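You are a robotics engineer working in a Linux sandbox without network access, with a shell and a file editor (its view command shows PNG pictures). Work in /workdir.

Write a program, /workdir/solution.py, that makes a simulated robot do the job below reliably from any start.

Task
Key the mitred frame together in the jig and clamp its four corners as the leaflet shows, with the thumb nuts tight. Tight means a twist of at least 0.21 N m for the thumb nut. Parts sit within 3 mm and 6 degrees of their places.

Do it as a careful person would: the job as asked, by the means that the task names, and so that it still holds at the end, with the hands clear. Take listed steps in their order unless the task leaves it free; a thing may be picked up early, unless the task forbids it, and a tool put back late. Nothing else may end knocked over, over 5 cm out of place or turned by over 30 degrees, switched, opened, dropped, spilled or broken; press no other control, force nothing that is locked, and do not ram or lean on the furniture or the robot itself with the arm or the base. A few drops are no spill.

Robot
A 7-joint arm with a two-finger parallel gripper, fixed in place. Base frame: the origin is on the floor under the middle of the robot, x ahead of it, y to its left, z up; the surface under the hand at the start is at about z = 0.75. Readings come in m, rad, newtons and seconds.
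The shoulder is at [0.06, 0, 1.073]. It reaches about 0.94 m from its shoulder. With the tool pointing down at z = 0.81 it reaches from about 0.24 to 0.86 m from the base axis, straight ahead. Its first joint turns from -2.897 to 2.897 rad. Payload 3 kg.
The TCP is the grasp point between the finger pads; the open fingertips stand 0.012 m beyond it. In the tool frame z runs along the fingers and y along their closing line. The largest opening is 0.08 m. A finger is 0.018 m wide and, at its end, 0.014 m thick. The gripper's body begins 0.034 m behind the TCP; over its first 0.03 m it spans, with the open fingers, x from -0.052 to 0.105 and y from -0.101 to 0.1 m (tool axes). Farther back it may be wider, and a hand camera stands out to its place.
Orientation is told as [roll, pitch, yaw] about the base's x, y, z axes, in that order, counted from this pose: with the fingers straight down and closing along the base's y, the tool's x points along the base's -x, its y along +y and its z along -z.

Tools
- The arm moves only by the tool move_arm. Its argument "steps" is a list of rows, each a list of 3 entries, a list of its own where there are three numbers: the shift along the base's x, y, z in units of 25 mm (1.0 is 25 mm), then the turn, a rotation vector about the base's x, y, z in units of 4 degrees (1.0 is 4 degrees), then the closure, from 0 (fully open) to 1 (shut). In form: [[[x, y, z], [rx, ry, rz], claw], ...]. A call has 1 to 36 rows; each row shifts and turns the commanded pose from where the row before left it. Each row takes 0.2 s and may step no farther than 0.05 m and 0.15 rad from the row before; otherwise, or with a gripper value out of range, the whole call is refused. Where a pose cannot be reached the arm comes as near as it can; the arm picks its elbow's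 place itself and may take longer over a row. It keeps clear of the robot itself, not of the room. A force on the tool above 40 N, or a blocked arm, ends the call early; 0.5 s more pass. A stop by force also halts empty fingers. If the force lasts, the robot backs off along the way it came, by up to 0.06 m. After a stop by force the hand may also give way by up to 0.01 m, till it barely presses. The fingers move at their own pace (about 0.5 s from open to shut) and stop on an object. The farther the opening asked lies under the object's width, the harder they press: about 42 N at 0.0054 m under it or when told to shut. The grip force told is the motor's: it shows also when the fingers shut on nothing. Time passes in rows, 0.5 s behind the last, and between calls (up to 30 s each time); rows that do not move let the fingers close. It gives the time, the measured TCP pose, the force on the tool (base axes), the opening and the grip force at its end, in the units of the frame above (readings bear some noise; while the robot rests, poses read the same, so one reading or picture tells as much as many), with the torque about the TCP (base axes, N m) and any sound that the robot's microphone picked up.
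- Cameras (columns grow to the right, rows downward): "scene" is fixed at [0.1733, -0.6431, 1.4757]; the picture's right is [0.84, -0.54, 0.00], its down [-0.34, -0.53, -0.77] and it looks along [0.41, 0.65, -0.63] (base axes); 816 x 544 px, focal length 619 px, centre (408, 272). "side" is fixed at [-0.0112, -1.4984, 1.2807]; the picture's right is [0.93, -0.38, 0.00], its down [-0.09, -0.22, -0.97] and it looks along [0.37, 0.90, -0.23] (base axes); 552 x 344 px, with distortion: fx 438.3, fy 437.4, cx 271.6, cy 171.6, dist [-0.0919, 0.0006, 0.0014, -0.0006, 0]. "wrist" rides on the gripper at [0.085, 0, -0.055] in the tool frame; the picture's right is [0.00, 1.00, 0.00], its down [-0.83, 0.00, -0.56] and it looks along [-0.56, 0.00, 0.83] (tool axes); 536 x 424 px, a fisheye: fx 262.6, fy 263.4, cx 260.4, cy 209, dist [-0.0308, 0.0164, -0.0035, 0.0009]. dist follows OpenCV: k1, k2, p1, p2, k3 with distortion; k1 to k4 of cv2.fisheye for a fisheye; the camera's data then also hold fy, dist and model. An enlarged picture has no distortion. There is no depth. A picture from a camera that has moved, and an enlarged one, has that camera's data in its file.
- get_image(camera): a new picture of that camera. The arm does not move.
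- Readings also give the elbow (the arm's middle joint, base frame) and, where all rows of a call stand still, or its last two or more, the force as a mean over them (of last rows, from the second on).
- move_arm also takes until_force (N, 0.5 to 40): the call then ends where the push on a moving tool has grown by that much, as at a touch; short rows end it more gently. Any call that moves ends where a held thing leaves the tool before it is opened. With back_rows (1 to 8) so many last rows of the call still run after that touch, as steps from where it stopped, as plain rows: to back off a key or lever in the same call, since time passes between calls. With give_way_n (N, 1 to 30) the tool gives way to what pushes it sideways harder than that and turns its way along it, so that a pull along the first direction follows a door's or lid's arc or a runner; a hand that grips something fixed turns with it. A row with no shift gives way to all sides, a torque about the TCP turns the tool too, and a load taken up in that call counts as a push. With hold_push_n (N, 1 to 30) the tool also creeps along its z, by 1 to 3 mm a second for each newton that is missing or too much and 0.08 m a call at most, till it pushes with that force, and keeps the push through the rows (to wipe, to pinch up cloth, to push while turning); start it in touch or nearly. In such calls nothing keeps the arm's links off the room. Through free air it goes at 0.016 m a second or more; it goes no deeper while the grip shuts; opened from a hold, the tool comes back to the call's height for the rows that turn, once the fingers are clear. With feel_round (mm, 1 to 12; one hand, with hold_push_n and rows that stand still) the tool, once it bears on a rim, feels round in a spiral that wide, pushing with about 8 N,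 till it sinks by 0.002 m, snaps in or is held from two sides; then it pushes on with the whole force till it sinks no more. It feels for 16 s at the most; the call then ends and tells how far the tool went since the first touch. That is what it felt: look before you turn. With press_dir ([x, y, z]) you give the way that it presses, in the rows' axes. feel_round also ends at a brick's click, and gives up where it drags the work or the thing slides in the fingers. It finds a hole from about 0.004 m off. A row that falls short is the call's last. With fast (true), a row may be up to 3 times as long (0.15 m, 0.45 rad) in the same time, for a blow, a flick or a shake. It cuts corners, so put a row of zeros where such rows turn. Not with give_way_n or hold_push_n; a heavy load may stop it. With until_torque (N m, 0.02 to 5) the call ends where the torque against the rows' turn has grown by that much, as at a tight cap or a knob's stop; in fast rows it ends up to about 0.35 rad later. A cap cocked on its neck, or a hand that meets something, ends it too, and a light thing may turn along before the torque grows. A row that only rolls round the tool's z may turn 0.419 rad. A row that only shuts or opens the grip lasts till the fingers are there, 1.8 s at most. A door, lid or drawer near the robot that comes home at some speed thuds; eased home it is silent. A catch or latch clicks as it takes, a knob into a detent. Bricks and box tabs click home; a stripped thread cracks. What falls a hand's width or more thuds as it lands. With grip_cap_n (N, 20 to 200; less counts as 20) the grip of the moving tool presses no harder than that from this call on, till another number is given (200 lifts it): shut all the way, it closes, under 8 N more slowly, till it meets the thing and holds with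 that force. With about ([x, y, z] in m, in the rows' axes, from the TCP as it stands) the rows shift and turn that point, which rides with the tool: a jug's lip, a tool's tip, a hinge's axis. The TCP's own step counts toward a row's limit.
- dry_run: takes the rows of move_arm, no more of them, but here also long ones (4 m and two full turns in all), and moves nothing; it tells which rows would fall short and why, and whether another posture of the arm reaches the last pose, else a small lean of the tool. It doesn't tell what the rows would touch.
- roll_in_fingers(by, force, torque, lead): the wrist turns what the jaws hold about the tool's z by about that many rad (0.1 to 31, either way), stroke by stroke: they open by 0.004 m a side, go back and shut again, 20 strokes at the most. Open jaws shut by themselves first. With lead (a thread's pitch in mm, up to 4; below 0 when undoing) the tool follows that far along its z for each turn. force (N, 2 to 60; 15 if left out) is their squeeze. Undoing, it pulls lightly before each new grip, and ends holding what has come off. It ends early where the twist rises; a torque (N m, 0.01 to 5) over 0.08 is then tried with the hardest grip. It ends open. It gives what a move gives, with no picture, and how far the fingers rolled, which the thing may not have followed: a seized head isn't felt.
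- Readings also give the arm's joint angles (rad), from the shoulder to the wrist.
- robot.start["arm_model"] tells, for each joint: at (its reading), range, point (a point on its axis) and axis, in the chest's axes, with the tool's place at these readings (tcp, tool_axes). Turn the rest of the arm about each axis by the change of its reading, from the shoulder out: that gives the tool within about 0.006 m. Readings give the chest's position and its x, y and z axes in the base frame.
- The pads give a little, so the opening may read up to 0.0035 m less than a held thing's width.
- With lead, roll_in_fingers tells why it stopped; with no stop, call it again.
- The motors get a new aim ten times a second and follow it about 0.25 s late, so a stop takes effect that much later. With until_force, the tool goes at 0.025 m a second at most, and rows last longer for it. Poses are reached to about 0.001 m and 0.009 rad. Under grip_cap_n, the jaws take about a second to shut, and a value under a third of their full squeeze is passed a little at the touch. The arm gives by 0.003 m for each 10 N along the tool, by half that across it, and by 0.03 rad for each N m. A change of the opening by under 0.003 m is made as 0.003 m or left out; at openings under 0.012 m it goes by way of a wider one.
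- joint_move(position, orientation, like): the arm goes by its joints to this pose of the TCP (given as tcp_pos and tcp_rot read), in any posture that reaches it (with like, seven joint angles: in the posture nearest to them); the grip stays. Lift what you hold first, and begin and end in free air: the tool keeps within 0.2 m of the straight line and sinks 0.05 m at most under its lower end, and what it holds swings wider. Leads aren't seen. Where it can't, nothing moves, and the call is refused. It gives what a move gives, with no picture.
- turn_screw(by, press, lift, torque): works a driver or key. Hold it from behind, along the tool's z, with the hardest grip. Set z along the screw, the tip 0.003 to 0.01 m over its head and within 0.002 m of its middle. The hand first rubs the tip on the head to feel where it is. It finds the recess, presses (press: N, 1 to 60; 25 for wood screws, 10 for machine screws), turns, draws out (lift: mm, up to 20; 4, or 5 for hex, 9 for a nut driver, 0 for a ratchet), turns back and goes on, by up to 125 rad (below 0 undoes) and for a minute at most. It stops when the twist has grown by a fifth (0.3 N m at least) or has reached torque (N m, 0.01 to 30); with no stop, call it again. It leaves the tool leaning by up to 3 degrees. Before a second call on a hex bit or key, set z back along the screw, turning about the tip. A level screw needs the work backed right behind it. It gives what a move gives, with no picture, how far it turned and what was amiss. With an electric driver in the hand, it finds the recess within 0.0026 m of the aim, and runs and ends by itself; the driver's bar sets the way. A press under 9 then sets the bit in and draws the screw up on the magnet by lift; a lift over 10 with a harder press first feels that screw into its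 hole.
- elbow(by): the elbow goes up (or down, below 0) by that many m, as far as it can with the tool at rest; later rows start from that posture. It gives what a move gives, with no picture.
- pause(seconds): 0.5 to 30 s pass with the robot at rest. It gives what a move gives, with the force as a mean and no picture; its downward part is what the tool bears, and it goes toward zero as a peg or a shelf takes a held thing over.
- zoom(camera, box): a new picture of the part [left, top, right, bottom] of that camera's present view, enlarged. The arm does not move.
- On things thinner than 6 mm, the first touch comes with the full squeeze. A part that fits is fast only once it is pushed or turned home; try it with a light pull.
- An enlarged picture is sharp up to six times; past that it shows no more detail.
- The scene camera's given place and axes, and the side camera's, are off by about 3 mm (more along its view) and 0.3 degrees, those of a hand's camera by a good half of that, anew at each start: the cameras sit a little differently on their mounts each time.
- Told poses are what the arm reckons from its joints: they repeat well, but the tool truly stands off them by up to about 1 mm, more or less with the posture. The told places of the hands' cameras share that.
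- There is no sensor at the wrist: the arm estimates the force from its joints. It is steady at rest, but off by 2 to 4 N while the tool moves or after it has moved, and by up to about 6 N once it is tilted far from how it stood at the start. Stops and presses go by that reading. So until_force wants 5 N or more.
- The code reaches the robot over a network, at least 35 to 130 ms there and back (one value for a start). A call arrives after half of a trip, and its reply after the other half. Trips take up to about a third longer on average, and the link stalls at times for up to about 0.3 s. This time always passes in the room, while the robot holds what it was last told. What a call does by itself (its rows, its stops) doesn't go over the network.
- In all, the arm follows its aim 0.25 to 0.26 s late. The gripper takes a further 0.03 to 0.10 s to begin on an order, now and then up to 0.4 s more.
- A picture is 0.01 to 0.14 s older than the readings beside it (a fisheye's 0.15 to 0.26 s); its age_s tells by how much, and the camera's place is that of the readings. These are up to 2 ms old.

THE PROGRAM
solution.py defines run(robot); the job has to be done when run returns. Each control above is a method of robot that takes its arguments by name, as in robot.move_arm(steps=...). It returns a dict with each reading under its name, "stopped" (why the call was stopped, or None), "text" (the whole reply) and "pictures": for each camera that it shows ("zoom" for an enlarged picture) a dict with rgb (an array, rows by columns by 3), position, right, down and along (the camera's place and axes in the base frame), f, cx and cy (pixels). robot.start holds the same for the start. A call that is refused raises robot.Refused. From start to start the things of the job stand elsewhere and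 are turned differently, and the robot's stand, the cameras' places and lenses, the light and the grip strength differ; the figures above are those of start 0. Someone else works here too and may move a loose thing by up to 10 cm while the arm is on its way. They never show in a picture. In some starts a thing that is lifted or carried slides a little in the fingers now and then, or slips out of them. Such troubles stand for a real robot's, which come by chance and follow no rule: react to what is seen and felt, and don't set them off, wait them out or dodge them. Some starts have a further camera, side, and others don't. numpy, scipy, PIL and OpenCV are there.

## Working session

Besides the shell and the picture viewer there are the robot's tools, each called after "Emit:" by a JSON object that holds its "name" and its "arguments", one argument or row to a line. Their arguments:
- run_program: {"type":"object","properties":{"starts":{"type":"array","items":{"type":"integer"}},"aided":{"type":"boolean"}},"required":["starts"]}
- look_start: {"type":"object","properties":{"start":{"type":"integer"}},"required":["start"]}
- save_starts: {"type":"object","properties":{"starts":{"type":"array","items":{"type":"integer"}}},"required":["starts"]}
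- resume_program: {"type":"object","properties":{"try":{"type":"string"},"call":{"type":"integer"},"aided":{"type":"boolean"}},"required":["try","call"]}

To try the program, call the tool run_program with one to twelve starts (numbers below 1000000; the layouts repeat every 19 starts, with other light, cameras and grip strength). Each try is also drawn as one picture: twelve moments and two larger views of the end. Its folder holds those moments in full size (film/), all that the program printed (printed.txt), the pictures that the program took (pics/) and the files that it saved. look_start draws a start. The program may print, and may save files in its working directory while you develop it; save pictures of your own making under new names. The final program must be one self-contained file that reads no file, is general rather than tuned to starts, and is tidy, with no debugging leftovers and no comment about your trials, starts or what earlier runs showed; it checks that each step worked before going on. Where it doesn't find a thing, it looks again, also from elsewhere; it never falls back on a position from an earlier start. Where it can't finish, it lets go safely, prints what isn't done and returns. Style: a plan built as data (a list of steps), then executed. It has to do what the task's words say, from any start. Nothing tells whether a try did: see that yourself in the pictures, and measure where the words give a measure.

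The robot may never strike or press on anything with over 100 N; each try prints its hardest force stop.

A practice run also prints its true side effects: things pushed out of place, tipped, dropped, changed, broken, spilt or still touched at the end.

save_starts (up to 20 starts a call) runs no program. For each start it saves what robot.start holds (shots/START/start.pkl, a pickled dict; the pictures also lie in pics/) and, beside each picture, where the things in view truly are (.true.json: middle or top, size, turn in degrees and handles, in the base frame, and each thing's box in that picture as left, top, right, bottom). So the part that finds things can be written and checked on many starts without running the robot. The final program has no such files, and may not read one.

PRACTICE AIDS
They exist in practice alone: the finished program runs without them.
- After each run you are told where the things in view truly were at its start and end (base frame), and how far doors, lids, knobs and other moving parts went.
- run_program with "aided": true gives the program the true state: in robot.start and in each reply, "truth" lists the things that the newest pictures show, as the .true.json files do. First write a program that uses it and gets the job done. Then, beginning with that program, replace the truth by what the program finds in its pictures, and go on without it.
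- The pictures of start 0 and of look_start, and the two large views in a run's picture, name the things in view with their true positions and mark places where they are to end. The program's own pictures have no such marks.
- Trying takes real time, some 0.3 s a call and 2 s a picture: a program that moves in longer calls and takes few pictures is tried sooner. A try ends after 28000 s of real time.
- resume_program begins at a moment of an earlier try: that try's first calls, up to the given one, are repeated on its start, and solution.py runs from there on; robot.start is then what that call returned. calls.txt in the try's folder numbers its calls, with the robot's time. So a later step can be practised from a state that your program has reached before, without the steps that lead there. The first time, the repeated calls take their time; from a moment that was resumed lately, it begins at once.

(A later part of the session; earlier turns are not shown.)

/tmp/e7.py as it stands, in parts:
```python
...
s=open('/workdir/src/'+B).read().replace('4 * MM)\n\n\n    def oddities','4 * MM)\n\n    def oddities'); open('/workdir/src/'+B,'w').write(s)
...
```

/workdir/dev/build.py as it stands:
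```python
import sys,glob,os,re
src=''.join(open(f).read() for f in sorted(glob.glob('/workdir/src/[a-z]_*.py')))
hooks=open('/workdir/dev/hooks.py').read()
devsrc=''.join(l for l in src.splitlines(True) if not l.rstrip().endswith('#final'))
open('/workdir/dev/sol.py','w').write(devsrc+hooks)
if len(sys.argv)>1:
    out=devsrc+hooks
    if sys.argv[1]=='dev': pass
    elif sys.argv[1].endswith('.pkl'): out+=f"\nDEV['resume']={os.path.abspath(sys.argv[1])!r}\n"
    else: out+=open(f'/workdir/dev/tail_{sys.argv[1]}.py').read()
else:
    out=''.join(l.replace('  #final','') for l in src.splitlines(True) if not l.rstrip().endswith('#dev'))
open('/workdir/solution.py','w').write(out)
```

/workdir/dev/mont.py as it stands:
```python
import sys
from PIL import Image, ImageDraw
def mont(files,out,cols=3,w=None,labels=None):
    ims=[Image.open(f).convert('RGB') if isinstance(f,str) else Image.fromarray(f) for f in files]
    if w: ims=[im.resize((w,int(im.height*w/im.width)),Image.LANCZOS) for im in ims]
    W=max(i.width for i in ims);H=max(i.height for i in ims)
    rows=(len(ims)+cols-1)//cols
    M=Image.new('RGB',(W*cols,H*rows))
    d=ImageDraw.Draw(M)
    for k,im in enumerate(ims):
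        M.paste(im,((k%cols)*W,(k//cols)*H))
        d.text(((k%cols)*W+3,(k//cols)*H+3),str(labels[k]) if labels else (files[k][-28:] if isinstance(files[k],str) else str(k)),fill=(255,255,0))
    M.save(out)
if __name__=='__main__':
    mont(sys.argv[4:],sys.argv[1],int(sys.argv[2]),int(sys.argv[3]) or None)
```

```bash
cd /workdir; python3 dev/build.py dev; cat dev/tail_probe.py
```

```text
import json
DEV.update(json.load(open('/workdir/dev/conf.json')))
def run(robot):
    w, _ = dev_worker(robot); a, b = w.arm, w.bench
    def yaw(slot, home):
        w.travel(raised(home, 0.045))
        pose = b.jig @ b.fitted[slot]
        s, f = search_lying([a.zoom(carry(pose, NUT.shape.corners), 8 * MM)], NUT.shape, pose, square(3 * MM, MM), NUT.period / 2, MM)
        return f
    for slot in SLOTS[-4:]:
        stud = carry(b.jig @ slot.place, NUT.grip_at)
        y, stroke = free_stroke(stud, b.obstacles(but=slot))
        a.set_opening(0.048)
        f = yaw(slot, hand_pose(stud, y - stroke / 2))
        y = y - stroke / 2 + wrap(yaw_of(f) - y + stroke / 2, 60 * DEG)
        home = hand_pose(carry(f, NUT.grip_at), y)
        f0 = yaw(slot, home); home = hand_pose(carry(f0, NUT.grip_at), y)
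        out = []
        for n in (3, 6, 9, 14):
            w.go(raised(home, 0.035)); w.come_down(home, 'nut'); a.grip(0); w0 = a.opening; t = []
            for _ in range(n):
                a.roll(-DEG); t.append(a.twist)
            wide = a.opening - w0
            a.grip(0.048); w.go(raised(a.goal, 0.045))
            f1 = yaw(slot, home)
            out.append('%d deg: twist %.2f prise %.1f nut %.1f' % (n, np.mean(t[-3:]), wide * 1e3, -wrap(yaw_of(f1) - yaw_of(f0), 60 * DEG) / DEG))
        print(slot.name, ' | '.join(out))
```

Emit:
{"name": "run_program", "arguments": {
  "starts": [66,68,70,72,74,78]
}}

```text
start 66: the program ran to its end; ended at 126 s after 98 calls; force stops 0; side effects: none; picture: runs/035_start66/film.png
truly, at the start (base frame, m): long mitred moulding middle [0.58, 0.224, 0.759], turned -162.0 degrees; short mitred moulding middle [0.63, 0.541, 0.759], turned 149.0 degrees; long mitred moulding middle [0.512, 0.351, 0.759], turned -174.0 degrees; short mitred moulding middle [0.78, 0.354, 0.759], turned 154.0 degrees; butterfly key middle [0.829, -0.181, 0.764], turned 162.0 degrees; corner hold-down middle [0.606, -0.489, 0.765], turned -159.0 degrees; butterfly key middle [0.438, -0.209, 0.764], turned 73.0 degrees; corner hold-down middle [0.777, -0.469, 0.765], turned -4.0 degrees; butterfly key middle [0.805, -0.261, 0.764], turned 173.0 degrees; corner hold-down middle [0.415, -0.308, 0.765], turned 84.0 degrees; butterfly key middle [0.828, -0.222, 0.764], turned -1.0 degrees; corner hold-down middle [0.825, -0.382, 0.765], turned 127.0 degrees; thumb nut middle [0.544, -0.249, 0.759], turned -104.0 degrees; thumb nut middle [0.375, -0.101, 0.759], turned -140.0 degrees; thumb nut middle [0.602, -0.235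, 0.759], turned 146.0 degrees; thumb nut middle [0.689, -0.359, 0.759], turned -3.0 degrees
truly, at the end (base frame, m): long mitred moulding middle [0.58, 0.224, 0.759], turned -162.0 degrees; short mitred moulding middle [0.63, 0.541, 0.759], turned 149.0 degrees; long mitred moulding middle [0.485, 0.001, 0.773], turned -1.0 degrees; short mitred moulding middle [0.78, 0.354, 0.759], turned 154.0 degrees; butterfly key middle [0.829, -0.181, 0.764], turned 162.0 degrees; corner hold-down middle [0.606, -0.489, 0.765], turned -159.0 degrees; butterfly key middle [0.438, -0.209, 0.764], turned 73.0 degrees; corner hold-down middle [0.777, -0.469, 0.765], turned -4.0 degrees; butterfly key middle [0.805, -0.261, 0.764], turned 173.0 degrees; corner hold-down middle [0.415, -0.308, 0.765], turned 84.0 degrees; butterfly key middle [0.828, -0.222, 0.764], turned -1.0 degrees; corner hold-down middle [0.825, -0.382, 0.765], turned 127.0 degrees; thumb nut middle [0.544, -0.249, 0.759], turned -104.0 degrees; thumb nut middle [0.375, -0.101, 0.759], turned -140.0 degrees; thumb nut middle [0.602, -0.235, 0.759], turned 146.0 degrees; thumb nut middle [0.689, -0.359, 0.759], turned -3.0 degrees
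fit the far long moulding: it found no way there; nothing moved
fit the far long moulding: it found no way there; nothing moved
fit the far long moulding: it found no way there; nothing moved
fit the far long moulding: it found no way there; nothing moved
fit the far long moulding: it found no way there; nothing moved
fit the far long moulding: it found no way there; nothing moved
fit the far long moulding: it found no way there; nothing moved
fit the far long moulding: it found no way there; nothing moved
fit the far long moulding: it found no way there; nothing moved
fit the far long moulding: it found no way there; nothing moved
put down what is held: it found no way there; nothing moved
put down what is held: it found no way there; nothing moved
put down what is held: there is no room to put the long moulding down
Not done: fit the far long moulding

start 68: the program ran to its end; ended at 123 s after 99 calls; force stops 0; side effects: none; picture: runs/035_start68/film.png
truly, at the start (base frame, m): long mitred moulding middle [0.588, 0.277, 0.759], turned -177.0 degrees; short mitred moulding middle [0.735, 0.419, 0.759], turned 168.0 degrees; long mitred moulding middle [0.665, 0.343, 0.759], turned 0.0 degrees; short mitred moulding middle [0.495, 0.491, 0.759], turned 79.0 degrees; butterfly key middle [0.407, -0.349, 0.764], turned 114.0 degrees; corner hold-down middle [0.565, -0.194, 0.765], turned -29.0 degrees; butterfly key middle [0.447, -0.354, 0.764], turned -105.0 degrees; corner hold-down middle [0.812, -0.44, 0.765], turned -77.0 degrees; butterfly key middle [0.635, -0.246, 0.764], turned -11.0 degrees; corner hold-down middle [0.699, -0.227, 0.765], turned -51.0 degrees; butterfly key middle [0.61, -0.355, 0.764], turned -60.0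 degrees; corner hold-down middle [0.327, -0.147, 0.765], turned -46.0 degrees; thumb nut middle [0.689, -0.322, 0.759], turned -7.0 degrees; thumb nut middle [0.746, -0.342, 0.759], turned 179.0 degrees; thumb nut middle [0.467, -0.155, 0.759], turned -140.0 degrees; thumb nut middle [0.804, -0.191, 0.759], turned 48.0 degrees
truly, at the end (base frame, m): long mitred moulding middle [0.485, 0.002, 0.773], turned 0.0 degrees; short mitred moulding middle [0.735, 0.419, 0.759], turned 168.0 degrees; long mitred moulding middle [0.665, 0.343, 0.759], turned 0.0 degrees; short mitred moulding middle [0.495, 0.491, 0.759], turned 79.0 degrees; butterfly key middle [0.407, -0.349, 0.764], turned 114.0 degrees; corner hold-down middle [0.565, -0.194, 0.765], turned -29.0 degrees; butterfly key middle [0.447, -0.354, 0.764], turned -105.0 degrees; corner hold-down middle [0.812, -0.44, 0.765], turned -77.0 degrees; butterfly key middle [0.635, -0.246, 0.764], turned -11.0 degrees; corner hold-down middle [0.699, -0.227, 0.765], turned -51.0 degrees; butterfly key middle [0.61, -0.355, 0.764], turned -60.0 degrees; corner hold-down middle [0.327, -0.147, 0.765], turned -46.0 degrees; thumb nut middle [0.689, -0.322, 0.759], turned -7.0 degrees; thumb nut middle [0.746, -0.342, 0.759], turned 179.0 degrees; thumb nut middle [0.467, -0.155, 0.759], turned -140.0 degrees; thumb nut middle [0.804, -0.191, 0.759], turned 48.0 degrees
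fit the far long moulding: it found no way there; nothing moved
fit the far long moulding: it found no way there; nothing moved
fit the far long moulding: it found no way there; nothing moved
fit the far long moulding: it found no way there; nothing moved
fit the far long moulding: it found no way there; nothing moved
fit the far long moulding: it found no way there; nothing moved
fit the far long moulding: it found no way there; nothing moved
fit the far long moulding: it found no way there; nothing moved
fit the far long moulding: it found no way there; nothing moved
fit the far long moulding: it found no way there; nothing moved
put down what is held: there is no room to put the long moulding down
put down what is held: there is no room to put the long moulding down
put down what is held: there is no room to put the long moulding down
Not done: fit the far long moulding

start 70: the program ran to its end; ended at 1081 s after 713 calls; force stops 0; side effects: none; picture: runs/035_start70/film.png
truly, at the start (base frame, m): long mitred moulding middle [0.637, 0.279, 0.759], turned 179.0 degrees; short mitred moulding middle [0.665, 0.41, 0.759], turned 0.0 degrees; long mitred moulding middle [0.676, 0.347, 0.759], turned 5.0 degrees; short mitred moulding middle [0.591, 0.547, 0.759], turned -92.0 degrees; butterfly key middle [0.619, -0.332, 0.764], turned -147.0 degrees; corner hold-down middle [0.606, -0.228, 0.765], turned 144.0 degrees; butterfly key middle [0.467, -0.107, 0.764], turned 69.0 degrees; corner hold-down middle [0.755, -0.279, 0.765], turned -1.0 degrees; butterfly key middle [0.618, -0.462, 0.764], turned 22.0 degrees; corner hold-down middle [0.707, -0.188, 0.765], turned -129.0 degrees; butterfly key middle [0.874, -0.37, 0.764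], turned -41.0 degrees; corner hold-down middle [0.902, -0.287, 0.765], turned -136.0 degrees; thumb nut middle [0.748, -0.384, 0.759], turned -7.0 degrees; thumb nut middle [0.69, -0.483, 0.759], turned -179.0 degrees; thumb nut middle [0.419, -0.28, 0.759], turned 174.0 degrees; thumb nut middle [0.519, -0.283, 0.759], turned 6.0 degrees
truly, at the end (base frame, m): long mitred moulding middle [0.593, 0.05, 0.777], turned -90.0 degrees; short mitred moulding middle [0.665, -0.052, 0.777], turned 0.0 degrees; long mitred moulding middle [0.737, 0.05, 0.777], turned 90.0 degrees; short mitred moulding middle [0.665, 0.152, 0.777], turned 180.0 degrees; butterfly key middle [0.737, -0.052, 0.782], turned -134.0 degrees; corner hold-down middle [0.566, 0.178, 0.783], turned -45.0 degrees; butterfly key middle [0.593, 0.152, 0.782], turned -135.0 degrees; corner hold-down middle [0.765, -0.08, 0.783], turned 135.0 degrees; butterfly key middle [0.737, 0.151, 0.782], turned 135.0 degrees; corner hold-down middle [0.764, 0.178, 0.783], turned -135.0 degrees; butterfly key middle [0.594, -0.053, 0.782], turned -45.0 degrees; corner hold-down middle [0.566, -0.08, 0.783], turned 46.0 degrees; thumb nut middle [0.559, 0.186, 0.807], turned 168.0 degrees; thumb nut middle [0.559, -0.086, 0.807], turned -42.0 degrees; thumb nut middle [0.771, -0.086, 0.807], turned -49.0 degrees; thumb nut middle [0.771, 0.186, 0.807], turned 162.0 degrees
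Done.

start 72: the program ran to its end; ended at 1433 s after 908 calls; force stops 0; side effects: none; picture: runs/035_start72/film.png
truly, at the start (base frame, m): long mitred moulding middle [0.711, 0.265, 0.759], turned 178.0 degrees; short mitred moulding middle [0.649, 0.58, 0.759], turned -154.0 degrees; long mitred moulding middle [0.574, 0.331, 0.759], turned 3.0 degrees; short mitred moulding middle [0.516, 0.437, 0.759], turned 175.0 degrees; butterfly key middle [0.839, 0.133, 0.764], turned 153.0 degrees; corner hold-down middle [0.558, -0.22, 0.765], turned -83.0 degrees; butterfly key middle [0.574, -0.329, 0.764], turned 160.0 degrees; corner hold-down middle [0.749, -0.417, 0.765], turned 76.0 degrees; butterfly key middle [0.572, -0.284, 0.764], turned -70.0 degrees; corner hold-down middle [0.658, -0.223, 0.765], turned 45.0 degrees; butterfly key middle [0.419, -0.065, 0.764], turned 31.0 degrees; corner hold-down middle [0.455, -0.131, 0.765], turned -131.0 degrees; thumb nut middle [0.435, 0.051, 0.759], turned -20.0 degrees; thumb nut middle [0.821, -0.23, 0.759], turned -35.0 degrees; thumb nut middle [0.903, -0.266, 0.759], turned -107.0 degrees; thumb nut middle [0.776, -0.317, 0.759], turned 125.0 degrees
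truly, at the end (base frame, m): long mitred moulding middle [0.593, 0.049, 0.777], turned -90.0 degrees; short mitred moulding middle [0.665, -0.052, 0.777], turned 0.0 degrees; long mitred moulding middle [0.737, 0.05, 0.777], turned 90.0 degrees; short mitred moulding middle [0.665, 0.151, 0.777], turned -180.0 degrees; butterfly key middle [0.593, -0.052, 0.782], turned -45.0 degrees; corner hold-down middle [0.765, 0.178, 0.783], turned -135.0 degrees; butterfly key middle [0.737, -0.052, 0.782], turned -135.0 degrees; corner hold-down middle [0.566, -0.079, 0.783], turned 45.0 degrees; butterfly key middle [0.593, 0.151, 0.782], turned -135.0 degrees; corner hold-down middle [0.764, -0.08, 0.783], turned 135.0 degrees; butterfly key middle [0.738, 0.151, 0.782], turned 135.0 degrees; corner hold-down middle [0.566, 0.179, 0.783], turned -45.0 degrees; thumb nut middle [0.771, 0.186, 0.807], turned 160.0 degrees; thumb nut middle [0.771, -0.086, 0.807], turned 79.0 degrees; thumb nut middle [0.559, 0.186, 0.807], turned -14.0 degrees; thumb nut middle [0.559, -0.086, 0.807], turned -48.0 degrees
fit the right short moulding: the short moulding slipped out of the fingers
fit the right short moulding: the short moulding slipped out of the fingers
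fit the right short moulding: the short moulding slipped out of the fingers
screw on the far right thumb nut: the thumb nut slipped out of the fingers
Done.

start 74: the program ran to its end; ended at 1169 s after 776 calls; force stops 0; side effects: none; picture: runs/035_start74/film.png
truly, at the start (base frame, m): long mitred moulding middle [0.602, 0.373, 0.759], turned 177.0 degrees; short mitred moulding middle [0.763, 0.531, 0.759], turned 16.0 degrees; long mitred moulding middle [0.662, 0.437, 0.759], turned 0.0 degrees; short mitred moulding middle [0.515, 0.535, 0.759], turned -29.0 degrees; butterfly key middle [0.731, -0.22, 0.764], turned -44.0 degrees; corner hold-down middle [0.472, -0.1, 0.765], turned -5.0 degrees; butterfly key middle [0.946, -0.12, 0.764], turned 90.0 degrees; corner hold-down middle [0.531, -0.288, 0.765], turned 82.0 degrees; butterfly key middle [0.61, -0.079, 0.764], turned -49.0 degrees; corner hold-down middle [0.722, -0.124, 0.765], turned -112.0 degrees; butterfly key middle [0.836, -0.135, 0.764], turned -170.0 degrees; corner hold-down middle [0.634, -0.18, 0.765], turned 79.0 degrees; thumb nut middle [0.352, -0.161, 0.759], turned -113.0 degrees; thumb nut middle [0.468, 0.08, 0.759], turned 92.0 degrees; thumb nut middle [0.444, -0.276, 0.759], turned 88.0 degrees; thumb nut middle [0.765, -0.052, 0.759], turned -6.0 degrees
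truly, at the end (base frame, m): long mitred moulding middle [0.593, 0.15, 0.777], turned -90.0 degrees; short mitred moulding middle [0.665, 0.048, 0.777], turned 0.0 degrees; long mitred moulding middle [0.737, 0.15, 0.777], turned 90.0 degrees; short mitred moulding middle [0.664, 0.252, 0.777], turned 180.0 degrees; butterfly key middle [0.737, 0.252, 0.782], turned -45.0 degrees; corner hold-down middle [0.566, 0.021, 0.783], turned 45.0 degrees; butterfly key middle [0.593, 0.047, 0.782], turned 135.0 degrees; corner hold-down middle [0.566, 0.279, 0.783], turned -45.0 degrees; butterfly key middle [0.738, 0.048, 0.782], turned 45.0 degrees; corner hold-down middle [0.764, 0.279, 0.783], turned -135.0 degrees; butterfly key middle [0.592, 0.252, 0.782], turned 45.0 degrees; corner hold-down middle [0.765, 0.021, 0.783], turned 135.0 degrees; thumb nut middle [0.559, 0.286, 0.807], turned 56.0 degrees; thumb nut middle [0.771, 0.286, 0.807], turned -72.0 degrees; thumb nut middle [0.771, 0.014, 0.807], turned -152.0 degrees; thumb nut middle [0.559, 0.014, 0.807], turned 151.0 degrees
screw on the near right thumb nut: the thumb nut cannot be gripped as it lies
Done.

start 78: the program ran to its end; ended at 1301 s after 772 calls; force stops 0; side effects: none; picture: runs/035_start78/film.png
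truly, at the start (base frame, m): long mitred moulding middle [0.7, 0.322, 0.759], turned 174.0 degrees; short mitred moulding middle [0.679, 0.472, 0.759], turned 1.0 degrees; long mitred moulding middle [0.646, 0.389, 0.759], turned 0.0 degrees; short mitred moulding middle [0.489, 0.547, 0.759], turned 43.0 degrees; butterfly key middle [0.839, 0.175, 0.764], turned 146.0 degrees; corner hold-down middle [0.616, -0.434, 0.765], turned -113.0 degrees; butterfly key middle [0.616, -0.334, 0.764], turned 65.0 degrees; corner hold-down middle [0.457, 0.054, 0.765], turned -118.0 degrees; butterfly key middle [0.847, -0.014, 0.764], turned 33.0 degrees; corner hold-down middle [0.47, -0.172, 0.765], turned 142.0 degrees; butterfly key middle [0.504, -0.293, 0.764], turned 2.0 degrees; corner hold-down middle [0.9, -0.197, 0.765], turned -91.0 degrees; thumb nut middle [0.763, -0.168, 0.759], turned -151.0 degrees; thumb nut middle [0.716, -0.248, 0.759], turned 83.0 degrees; thumb nut middle [0.888, -0.28, 0.759], turned -76.0 degrees; thumb nut middle [0.391, -0.255, 0.759], turned 24.0 degrees
truly, at the end (base frame, m): long mitred moulding middle [0.737, 0.1, 0.777], turned 90.0 degrees; short mitred moulding middle [0.665, 0.201, 0.777], turned 180.0 degrees; long mitred moulding middle [0.593, 0.099, 0.777], turned -90.0 degrees; short mitred moulding middle [0.665, -0.002, 0.777], turned 0.0 degrees; butterfly key middle [0.593, -0.002, 0.782], turned 135.0 degrees; corner hold-down middle [0.764, 0.228, 0.783], turned -134.0 degrees; butterfly key middle [0.737, 0.201, 0.782], turned 135.0 degrees; corner hold-down middle [0.764, -0.029, 0.783], turned 135.0 degrees; butterfly key middle [0.593, 0.201, 0.782], turned -134.0 degrees; corner hold-down middle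 [0.566, 0.228, 0.783], turned -45.0 degrees; butterfly key middle [0.737, -0.002, 0.782], turned 45.0 degrees; corner hold-down middle [0.567, -0.029, 0.783], turned 45.0 degrees; thumb nut middle [0.771, -0.036, 0.807], turned -50.0 degrees; thumb nut middle [0.771, 0.236, 0.807], turned -134.0 degrees; thumb nut middle [0.559, -0.036, 0.807], turned 24.0 degrees; thumb nut middle [0.559, 0.236, 0.807], turned 173.0 degrees
fit the right short moulding: the short moulding slipped out of the fingers
Done.
```

```bash
cd /workdir; for s in 66 68; do dev/lg 035_start$s 40 90 220 'still|option|patch' | head -8; sed -n '60,70p' runs/035_start$s/calls.txt | tr '\n' ';'; echo; done; grep -h unwound runs/0[23]*/log.txt | cut -c1-150 | tail -40; grep -c unwound runs/035*/log.txt
```

```text
  52.3 survey [2, 2, 4, 4, 4] missing 0 jig [0.6654,0.0009] leaflet (array([ 0.8812779 , -0.08991043]), (-0.024878295365445106))
  52.3 checkpoint 47 fit the far long moulding real 72.205
  61.1 pin long moulding 0.960 [0.33 -0.43 0.00|0.0 0.0 0.1]
  67.5 picked long moulding [0.5115,0.352,0.7591] up [0.,0.,1.] lean [0.,0.,0.] askew [0,0,0] reach 0.213 w 35.400 36.000 open 48.000 err [-0.0548,-0.0835,0.429] [0.0, 0.9, 0.3] 36.100
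  72.2 SETBACK fit the far long moulding it found no way there; nothing moved Traceback (most recent call last):
  72.2  held 0.94 long moulding [-0.49 -0.16 -0.34|0.8 -2.0 -0.7] w 35.400
  75.4 SETBACK fit the far long moulding it found no way there; nothing moved Traceback (most recent call last):
  75.4  held 0.91 long moulding [-0.48 -0.21 -0.37|0.6 -2.9 -0.7] w 35.400
60 78.0 s move_arm;61 78.1 s get_image;62 80.2 s move_arm;63 80.3 s get_image;64 81.9 s move_arm;65 82.1 s get_image;66 83.7 s move_arm;67 83.9 s get_image;68 85.5 s move_arm;69 85.7 s get_image;70 87.3 s move_arm;
  40.2 unwound [0.36,-0.5,-0.72,2.53,-0.38,1.02,-0.1] [-0.43,-0.37,0.03,2.55,0.01,0.97,-0.41]
  52.8 survey [2, 2, 4, 4, 4] missing 0 jig [0.6654,0.0487] leaflet (array([0.85761242, 0.09887245]), (0.1310398723285406))
  52.8 checkpoint 52 fit the far long moulding real 78.049
  62.2 pin long moulding 0.933 [0.48 0.19 0.00|0.0 0.0 -0.6]
  68.1 picked long moulding [0.5877,0.2757,0.759] up [0.,0.,1.] lean [0.,0.,0.] askew [0,0,0] reach 0.189 w 35.400 36.000 open 48.000 err [0.0928,-0.1957,-0.2774] [0.0, -0.6, 2.5] 36.900
  72.7 SETBACK fit the far long moulding it found no way there; nothing moved Traceback (most recent call last):
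  72.7  held 0.95 long moulding [-0.19 0.27 -0.33|0.7 0.8 -1.2] w 35.400
  75.9 SETBACK fit the far long moulding it found no way there; nothing moved Traceback (most recent call last):
60 68.1 s move_arm;61 72.7 s move_arm;62 72.9 s get_image;63 75.9 s move_arm;64 76.0 s get_image;65 78.5 s move_arm;66 78.6 s get_image;67 80.6 s move_arm;68 80.7 s get_image;69 82.4 s move_arm;70 82.5 s get_image;
 386.2 unwound [-0.16,-0.45,0.62,2.53,0.31,1.01,0.24] [0.46,-0.37,0.03,2.54,0.02,0.96,0.48]
 521.4 unwound [0.28,-0.46,-0.65,2.54,-0.33,1.01,-0.74] [-0.36,-0.37,-0.03,2.55,-0.02,0.96,-0.98]
 999.4 unwound [1.75,0.62,-2.21,2.51,0.55,1.11,0.17] [-0.52,-0.37,0.12,2.54,0.06,0.98,0.56]
1102.3 unwound [1.89,0.66,-2.2,2.52,0.59,1.11,0.16] [-0.31,-0.39,0.07,2.56,0.04,0.96,0.59]
 464.9 unwound [-0.82,-0.62,0.91,2.52,0.54,1.1,-0.81] [0.04,-0.38,0.11,2.56,0.05,0.97,-0.41]
 514.8 unwound [0.3,-0.48,-0.71,2.53,-0.37,1.01,0.45] [-0.47,-0.37,0.03,2.54,0.01,0.96,0.15]
 709.5 unwound [-2.01,0.63,2.23,2.52,-0.55,1.11,-0.98] [0.15,-0.38,0.,2.55,-0.01,0.98,-1.42]
 927.1 unwound [-0.81,-0.61,0.89,2.52,0.53,1.09,-1.84] [0.16,-0.38,-0.01,2.55,-0.,0.96,-1.42]
 398.1 unwound [0.92,-0.58,-0.84,2.54,-0.49,1.06,1.04] [0.02,-0.39,0.01,2.56,0.,0.96,0.66]
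 449.1 unwound [1.83,0.71,-2.14,2.51,0.64,1.15,0.12] [-0.41,-0.38,0.17,2.55,0.07,0.97,0.57]
 934.3 unwound [1.13,-0.65,-0.94,2.52,-0.57,1.12,1.12] [0.12,-0.38,0.01,2.56,0.,0.97,0.67]
 492.7 unwound [0.97,-0.86,-1.08,2.49,-0.78,1.26,0.37] [-0.53,-0.39,0.27,2.55,0.13,0.97,-0.35]
 522.6 unwound [-1.78,0.67,2.17,2.52,-0.59,1.12,-0.93] [0.17,-0.38,0.14,2.55,0.07,0.97,-1.45]
 869.3 unwound [-1.79,0.71,2.15,2.52,-0.64,1.15,-0.9] [0.4,-0.38,-0.12,2.56,-0.06,0.96,-1.36]
 985.2 unwound [0.5,-0.56,-0.85,2.52,-0.48,1.06,-0.02] [-0.49,-0.37,0.09,2.54,0.04,0.96,-0.43]
1064.8 unwound [-1.88,0.61,2.24,2.52,-0.52,1.09,-1.] [0.41,-0.38,-0.1,2.55,-0.04,0.97,-1.39]
1320.5 unwound [2.44,0.64,-2.21,2.52,0.57,1.11,0.24] [0.24,-0.38,0.07,2.55,0.03,0.96,0.68]
1403.8 unwound [0.33,-0.48,-0.7,2.53,-0.36,1.02,-0.12] [-0.43,-0.37,0.03,2.55,0.02,0.96,-0.42]
1444.8 unwound [-2.15,0.63,2.24,2.53,-0.55,1.1,-1.] [0.14,-0.39,-0.12,2.56,-0.05,0.96,-1.4]
1575.1 unwound [0.36,-0.49,-0.72,2.53,-0.38,1.03,-0.1] [-0.36,-0.38,-0.04,2.55,-0.02,0.96,-0.38]
1288.7 unwound [-0.97,-0.51,0.74,2.53,0.38,1.03,-0.68] [-0.26,-0.38,0.05,2.55,0.02,0.97,-0.39]
1454.8 unwound [2.37,0.59,-2.28,2.53,0.5,1.07,0.1] [0.14,-0.38,0.01,2.55,0.,0.97,0.5]
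  29.1 unwound [2.22,0.7,-2.16,2.52,0.63,1.15,-0.49] [0.03,-0.39,0.1,2.56,0.05,0.97,-0.02]
 114.1 unwound [-1.75,0.64,2.19,2.51,-0.57,1.12,0.11] [0.3,-0.37,0.07,2.54,0.03,0.98,-0.37]
 461.4 unwound [0.71,-0.63,-0.93,2.52,-0.56,1.11,0.15] [-0.42,-0.38,0.13,2.55,0.06,0.97,-0.33]
 504.6 unwound [-1.97,0.67,2.19,2.52,-0.59,1.12,-0.95] [0.29,-0.39,-0.13,2.55,-0.06,0.97,-1.38]
 787.0 unwound [-2.28,0.57,2.32,2.54,-0.47,1.06,-1.07] [0.05,-0.39,-0.05,2.56,-0.02,0.97,-1.42]
 131.1 unwound [1.04,-0.5,-0.72,2.54,-0.38,1.02,-1.11] [0.31,-0.37,-0.02,2.55,-0.01,0.97,-1.4]
 244.8 unwound [0.33,-0.48,-0.7,2.53,-0.35,1.01,-0.11] [-0.42,-0.37,0.02,2.55,0.01,0.96,-0.41]
 358.0 unwound [2.09,0.7,-2.16,2.51,0.62,1.15,-0.48] [-0.05,-0.38,0.07,2.55,0.03,0.98,-0.01]
  26.8 unwound [0.9,-0.58,-0.85,2.53,-0.49,1.07,0.39] [-0.06,-0.38,0.06,2.56,0.02,0.96,-0.02]
 195.1 unwound [-0.25,-0.46,0.68,2.53,0.33,1.01,0.19] [0.43,-0.36,0.02,2.54,0.01,0.96,0.45]
 530.2 unwound [0.46,-0.54,-0.81,2.52,-0.44,1.05,-0.04] [-0.47,-0.37,0.07,2.55,0.03,0.96,-0.42]
 597.5 unwound [-0.69,-0.53,0.78,2.54,0.42,1.04,-1.26] [0.17,-0.38,-0.04,2.56,-0.03,0.96,-0.9]
  39.5 unwound [0.24,-0.46,-0.65,2.53,-0.32,1.01,-0.19] [-0.46,-0.37,0.02,2.54,0.01,0.96,-0.46]
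 122.2 unwound [-2.21,0.6,2.27,2.53,-0.51,1.08,0.4] [-0.06,-0.38,0.05,2.56,0.03,0.97,-0.03]
  40.2 unwound [0.36,-0.5,-0.72,2.53,-0.38,1.02,-0.1] [-0.43,-0.37,0.03,2.55,0.01,0.97,-0.41]
 119.6 unwound [-2.22,0.6,2.27,2.53,-0.51,1.08,0.41] [-0.06,-0.39,0.06,2.56,0.02,0.97,-0.02]
  55.8 unwound [-0.24,-0.47,0.7,2.52,0.35,1.02,0.21] [0.44,-0.36,0.05,2.54,0.02,0.97,0.48]
1188.5 unwound [1.82,0.66,-2.19,2.52,0.59,1.12,0.15] [-0.44,-0.38,0.14,2.55,0.05,0.97,0.58]
runs/035_start66/log.txt:2
runs/035_start68/log.txt:2
runs/035_start70/log.txt:0
runs/035_start72/log.txt:2
runs/035_start74/log.txt:0
runs/035_start78/log.txt:0
```

```bash
cd /workdir; dev/py - <<'E'
from off import *
for r in ('035_start66','035_start68','035_start70','035_start74'):
    for f in sorted(glob.glob('/workdir/runs/'+r+'/ck/*.pkl'),key=lambda s:int(s.split('/')[-1][:-4]))[:(24 if r[-1] in '04' else 5)]:
        c=pickle.load(open(f,'rb')); rd=c[6]
        print(r,f.split('/')[-1],np.round(rd['tcp_pos'],3),np.round(rd['tcp_rot'],2),np.round(rd['joint angles'],2),np.round(rd['elbow'],2))
E
```

```text
035_start66 0.pkl [0.431 0.228 1.014] [0. 0. 0.] [ 0.54 -0.26  0.01  2.52  0.    0.89  0.55] [ 0.06 -0.    1.4 ]
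035_start66 9.pkl [ 0.664 -0.002  0.938] [-0.  0. -0.] [ 0.68  0.43 -0.73  1.98  0.37  0.87 -0.24] [0.24 0.07 1.34]
035_start66 47.pkl [0.64  0.369 1.039] [0. 0. 0.] [-0.01  0.58  0.74  1.5  -0.4   1.23  0.79] [0.28 0.05 1.3 ]
035_start66 84.pkl [ 0.47 -0.    1.04] [ 0. -0.  0.] [-2.21  0.6   2.26  2.53 -0.51  1.08  0.4 ] [ 0.03 -0.15  1.36]
035_start66 88.pkl [ 0.47 -0.    1.04] [ 0. -0.  0.] [-2.21  0.6   2.26  2.53 -0.51  1.08  0.4 ] [ 0.03 -0.15  1.36]
035_start68 0.pkl [0.398 0.102 1.088] [0. 0. 0.] [ 0.29 -0.63  0.    2.62  0.    1.15  0.29] [-0.06 -0.03  1.38]
035_start68 9.pkl [0.664 0.05  0.939] [ 0.   -0.    0.08] [ 0.82  0.45 -0.78  1.98  0.41  0.87 -0.26] [0.23 0.1  1.33]
035_start68 52.pkl [0.64  0.419 1.041] [ 0.  0. -0.] [ 0.12  0.68  0.72  1.33 -0.44  1.3   0.85] [0.3  0.08 1.28]
035_start68 89.pkl [0.469 0.002 1.04 ] [-0.  0.  0.] [-2.25  0.57  2.3   2.53 -0.48  1.07  0.39] [ 0.03 -0.14  1.37]
035_start70 0.pkl [0.498 0.149 1.018] [0. 0. 0.] [ 0.31 -0.19  0.02  2.43  0.    0.9   0.32] [0.08 0.01 1.4 ]
035_start70 9.pkl [0.664 0.049 0.938] [-0.    0.    0.08] [ 0.47  0.36 -0.4   1.99  0.18  0.83 -0.12] [0.24 0.05 1.34]
035_start70 46.pkl [0.42 0.42 1.04] [ 0. -0.  0.] [ 0.49  0.05  0.38  2.1  -0.02  1.    0.88] [0.13 0.07 1.39]
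035_start70 67.pkl [0.735 0.034 0.848] [-0.02 -0.01  1.59] [-0.31  0.71  0.41  1.71 -0.36  0.78 -1.33] [ 0.32 -0.05  1.26]
035_start70 83.pkl [0.593 0.034 0.848] [ 0.   -0.01  1.57] [-0.34  0.36  0.39  2.27 -0.24  0.55 -1.34] [ 0.24 -0.03  1.34]
035_start70 101.pkl [0.665 0.152 0.848] [-0.   -0.   -0.01] [ 0.2   0.53  0.05  1.93 -0.04  0.68  0.29] [0.29 0.05 1.3 ]
035_start70 119.pkl [ 0.665 -0.052  0.849] [ 0. -0.  0.] [-0.09  0.49  0.    2.01  0.01  0.64 -0.09] [ 0.28 -0.02  1.31]
035_start70 138.pkl [0.737 0.151 0.86 ] [-0.    0.    0.79] [ 0.07  0.7   0.18  1.61 -0.16  0.84 -0.48] [0.32 0.03 1.26]
035_start70 158.pkl [ 0.737 -0.052  0.86 ] [-0.    0.   -0.78] [ 0.06  0.66 -0.15  1.68  0.12  0.81  0.63] [0.32 0.   1.27]
035_start70 180.pkl [0.592 0.152 0.859] [0.01 0.   2.36] [-0.1   0.38  0.37  2.2  -0.25  0.61 -1.91] [0.25 0.01 1.34]
035_start70 220.pkl [ 0.594 -0.052  0.86 ] [0.   0.   0.79] [ 0.01  0.31 -0.1   2.27  0.06  0.57 -0.92] [ 0.23 -0.01  1.35]
035_start70 247.pkl [0.767 0.182 0.856] [ 0.   -0.    0.78] [ 0.27  0.82 -0.02  1.41  0.03  0.92 -0.55] [0.34 0.07 1.23]
035_start70 266.pkl [ 0.768 -0.083  0.855] [0.   0.   2.35] [-0.3   0.77  0.22  1.51 -0.2   0.88 -2.36] [ 0.33 -0.06  1.24]
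035_start70 288.pkl [0.562 0.182 0.855] [ 0.    0.   -0.79] [ 0.44  0.32 -0.09  2.28  0.06  0.54  1.09] [0.22 0.07 1.35]
035_start70 336.pkl [ 0.562 -0.084  0.855] [-0.    0.    0.79] [-0.09  0.26 -0.07  2.37  0.04  0.51 -0.98] [ 0.22 -0.02  1.36]
035_start70 429.pkl [0.77  0.186 0.875] [ 0.   -0.    2.75] [-0.01  0.84  0.36  1.37 -0.31  0.99 -2.34] [0.35 0.03 1.23]
035_start70 522.pkl [ 0.77  -0.086  0.876] [-0.01  0.    2.19] [-0.44  0.78  0.41  1.49 -0.35  0.94 -2.12] [ 0.32 -0.09  1.24]
035_start70 613.pkl [0.559 0.186 0.875] [-0.    0.    2.85] [-0.07  0.29  0.42  2.28 -0.2   0.6  -2.35] [0.23 0.02 1.35]
035_start70 709.pkl [ 0.558 -0.086  0.876] [-0.    0.    2.32] [-0.13  0.21 -0.04  2.38  0.02  0.56 -2.5 ] [ 0.2  -0.02  1.37]
035_start74 0.pkl [0.436 0.213 1.083] [0. 0. 0.] [ 0.49 -0.36  0.02  2.42  0.01  1.08  0.51] [ 0.03 -0.01  1.4 ]
035_start74 9.pkl [0.667 0.151 0.938] [0.   0.   0.24] [ 0.76  0.44 -0.56  1.9   0.3   0.89 -0.2 ] [0.24 0.1  1.33]
035_start74 50.pkl [0.64 0.52 1.04] [-0.  0. -0.] [ 0.72  0.92  0.04  0.74 -0.03  1.48  0.75] [0.29 0.2  1.2 ]
035_start74 72.pkl [0.737 0.136 0.848] [ 0.   -0.    1.57] [-0.04  0.73  0.28  1.62 -0.24  0.83 -1.24] [0.33 0.01 1.26]
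035_start74 92.pkl [0.593 0.15  0.848] [ 0.   -0.    1.58] [-0.02  0.39  0.28  2.2  -0.19  0.57 -1.17] [0.25 0.02 1.34]
035_start74 108.pkl [0.665 0.252 0.848] [-0.   -0.01 -3.14] [-0.15  0.72  0.61  1.77 -0.53  0.83 -2.43] [0.32 0.01 1.26]
035_start74 148.pkl [0.667 0.048 0.847] [-0.  0. -0.] [ 0.47  0.54 -0.39  1.99  0.31  0.68 -0.13] [0.28 0.07 1.3 ]
035_start74 173.pkl [0.738 0.253 0.86 ] [ 0.   -0.    0.78] [ 0.5   0.8  -0.18  1.44  0.17  0.92 -0.52] [0.31 0.12 1.24]
035_start74 199.pkl [0.737 0.048 0.86 ] [0.   0.   2.35] [ 0.02  0.65  0.05  1.69 -0.05  0.8  -2.25] [0.32 0.01 1.27]
035_start74 225.pkl [0.591 0.254 0.86 ] [-0.    0.    2.34] [ 0.36  0.43  0.08  2.08 -0.06  0.63 -1.86] [0.25 0.08 1.33]
035_start74 281.pkl [0.593 0.048 0.859] [ 0.   -0.01  0.79] [-0.09  0.31  0.17  2.28 -0.08  0.55 -0.65] [ 0.23 -0.    1.35]
035_start74 306.pkl [0.769 0.284 0.856] [-0.    0.    0.79] [ 0.28  0.95  0.16  1.17 -0.15  1.03 -0.34] [0.35 0.1  1.19]
035_start74 329.pkl [0.769 0.018 0.855] [0.   0.   2.35] [-0.3   0.8   0.4   1.52 -0.37  0.9  -2.12] [ 0.34 -0.05  1.24]
035_start74 354.pkl [0.561 0.283 0.854] [-0.    0.   -0.78] [ 0.38  0.41  0.13  2.13 -0.09  0.61  1.35] [0.24 0.09 1.33]
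035_start74 385.pkl [0.562 0.016 0.854] [ 0.   -0.01  0.78] [-0.17  0.25  0.19  2.4  -0.09  0.49 -0.69] [ 0.22 -0.01  1.36]
035_start74 479.pkl [0.77  0.286 0.876] [ 0.   -0.    2.85] [ 0.09  0.99  0.48  1.13 -0.44  1.12 -2.28] [0.36 0.06 1.18]
035_start74 571.pkl [0.77  0.014 0.876] [-0.01  0.    2.5 ] [-0.31  0.76  0.41  1.52 -0.35  0.93 -2.3 ] [ 0.33 -0.05  1.25]
035_start74 658.pkl [0.559 0.286 0.876] [ 0.   -0.    2.99] [ 0.2   0.38  0.32  2.13 -0.19  0.66 -2.34] [0.24 0.06 1.34]
035_start74 772.pkl [0.558 0.014 0.876] [0.   0.   2.61] [ 0.14  0.19 -0.11  2.41  0.04  0.54 -2.61] [0.2  0.01 1.37]
```

```bash
cd /workdir && ls && ls dev dev/src* 2>/dev/null && wc -l dev/src/*.py 2>/dev/null; ls runs | tail -20
```

```text
dev
pics
runs
shots
solution.py
src
start0
viz
dev:
__pycache__
basic.py
bench_id.py
build.py
common.py
conf.json
dims.py
ed.py
hooks.py
lg
m1.py
m2.py
m3.py
m4.py
mont.py
off.py
py
sol.py
t_bend.py
t_cal.py
t_cal2.py
t_col.py
t_d2.py
t_drag.py
t_grips.py
t_key.py
t_odd.py
t_plan.py
t_stray.py
t_top.py
tail_collect.py
tail_drops.py
tail_exp.py
tail_probe.py
tail_survey.py
tail_try.py
v0.py
v1.py
031_start43
031_start45
031_start52
032_start41
032_start45
032_start52
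032_start56
033_start60
033_start61
033_start62
033_start63
033_start64
033_start65
034_start61
035_start66
035_start68
035_start70
035_start72
035_start74
035_start78
```

```bash
cd /workdir && cat dev/build.py && cat dev/ed.py && cat dev/conf.json
```

```text
import sys,glob,os,re
src=''.join(open(f).read() for f in sorted(glob.glob('/workdir/src/[a-z]_*.py')))
hooks=open('/workdir/dev/hooks.py').read()
devsrc=''.join(l for l in src.splitlines(True) if not l.rstrip().endswith('#final'))
open('/workdir/dev/sol.py','w').write(devsrc+hooks)
if len(sys.argv)>1:
    out=devsrc+hooks
    if sys.argv[1]=='dev': pass
    elif sys.argv[1].endswith('.pkl'): out+=f"\nDEV['resume']={os.path.abspath(sys.argv[1])!r}\n"
    else: out+=open(f'/workdir/dev/tail_{sys.argv[1]}.py').read()
else:
    out=''.join(l.replace('  #final','') for l in src.splitlines(True) if not l.rstrip().endswith('#dev'))
open('/workdir/solution.py','w').write(out)
def sub(f, a, b, n=1):
    f='/workdir/src/'+f
    s=open(f).read()
    assert s.count(a)>=1, (f,a)
    assert n!=1 or s.count(a)==1, (f,a,s.count(a))
    open(f,'w').write(s.replace(a,b))
def cut(f, a, b, new):
    f='/workdir/src/'+f
    s=open(f).read(); i=s.index(a); j=s.index(b,i) if b else len(s)
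    open(f,'w').write(s[:i]+new+s[j:])
A,P,V,R,B,G,W,H=[x+'.py' for x in 'a_geom b_parts c_vision d_arm e_bench f_grips g_worker h_plan'.split()]
{"drop_p":{"long moulding":0.5,"short moulding":1.0},"skip_run":true,"limit":2000,"on_jig":1.0,"lean_p":0.3,"last":6}
```

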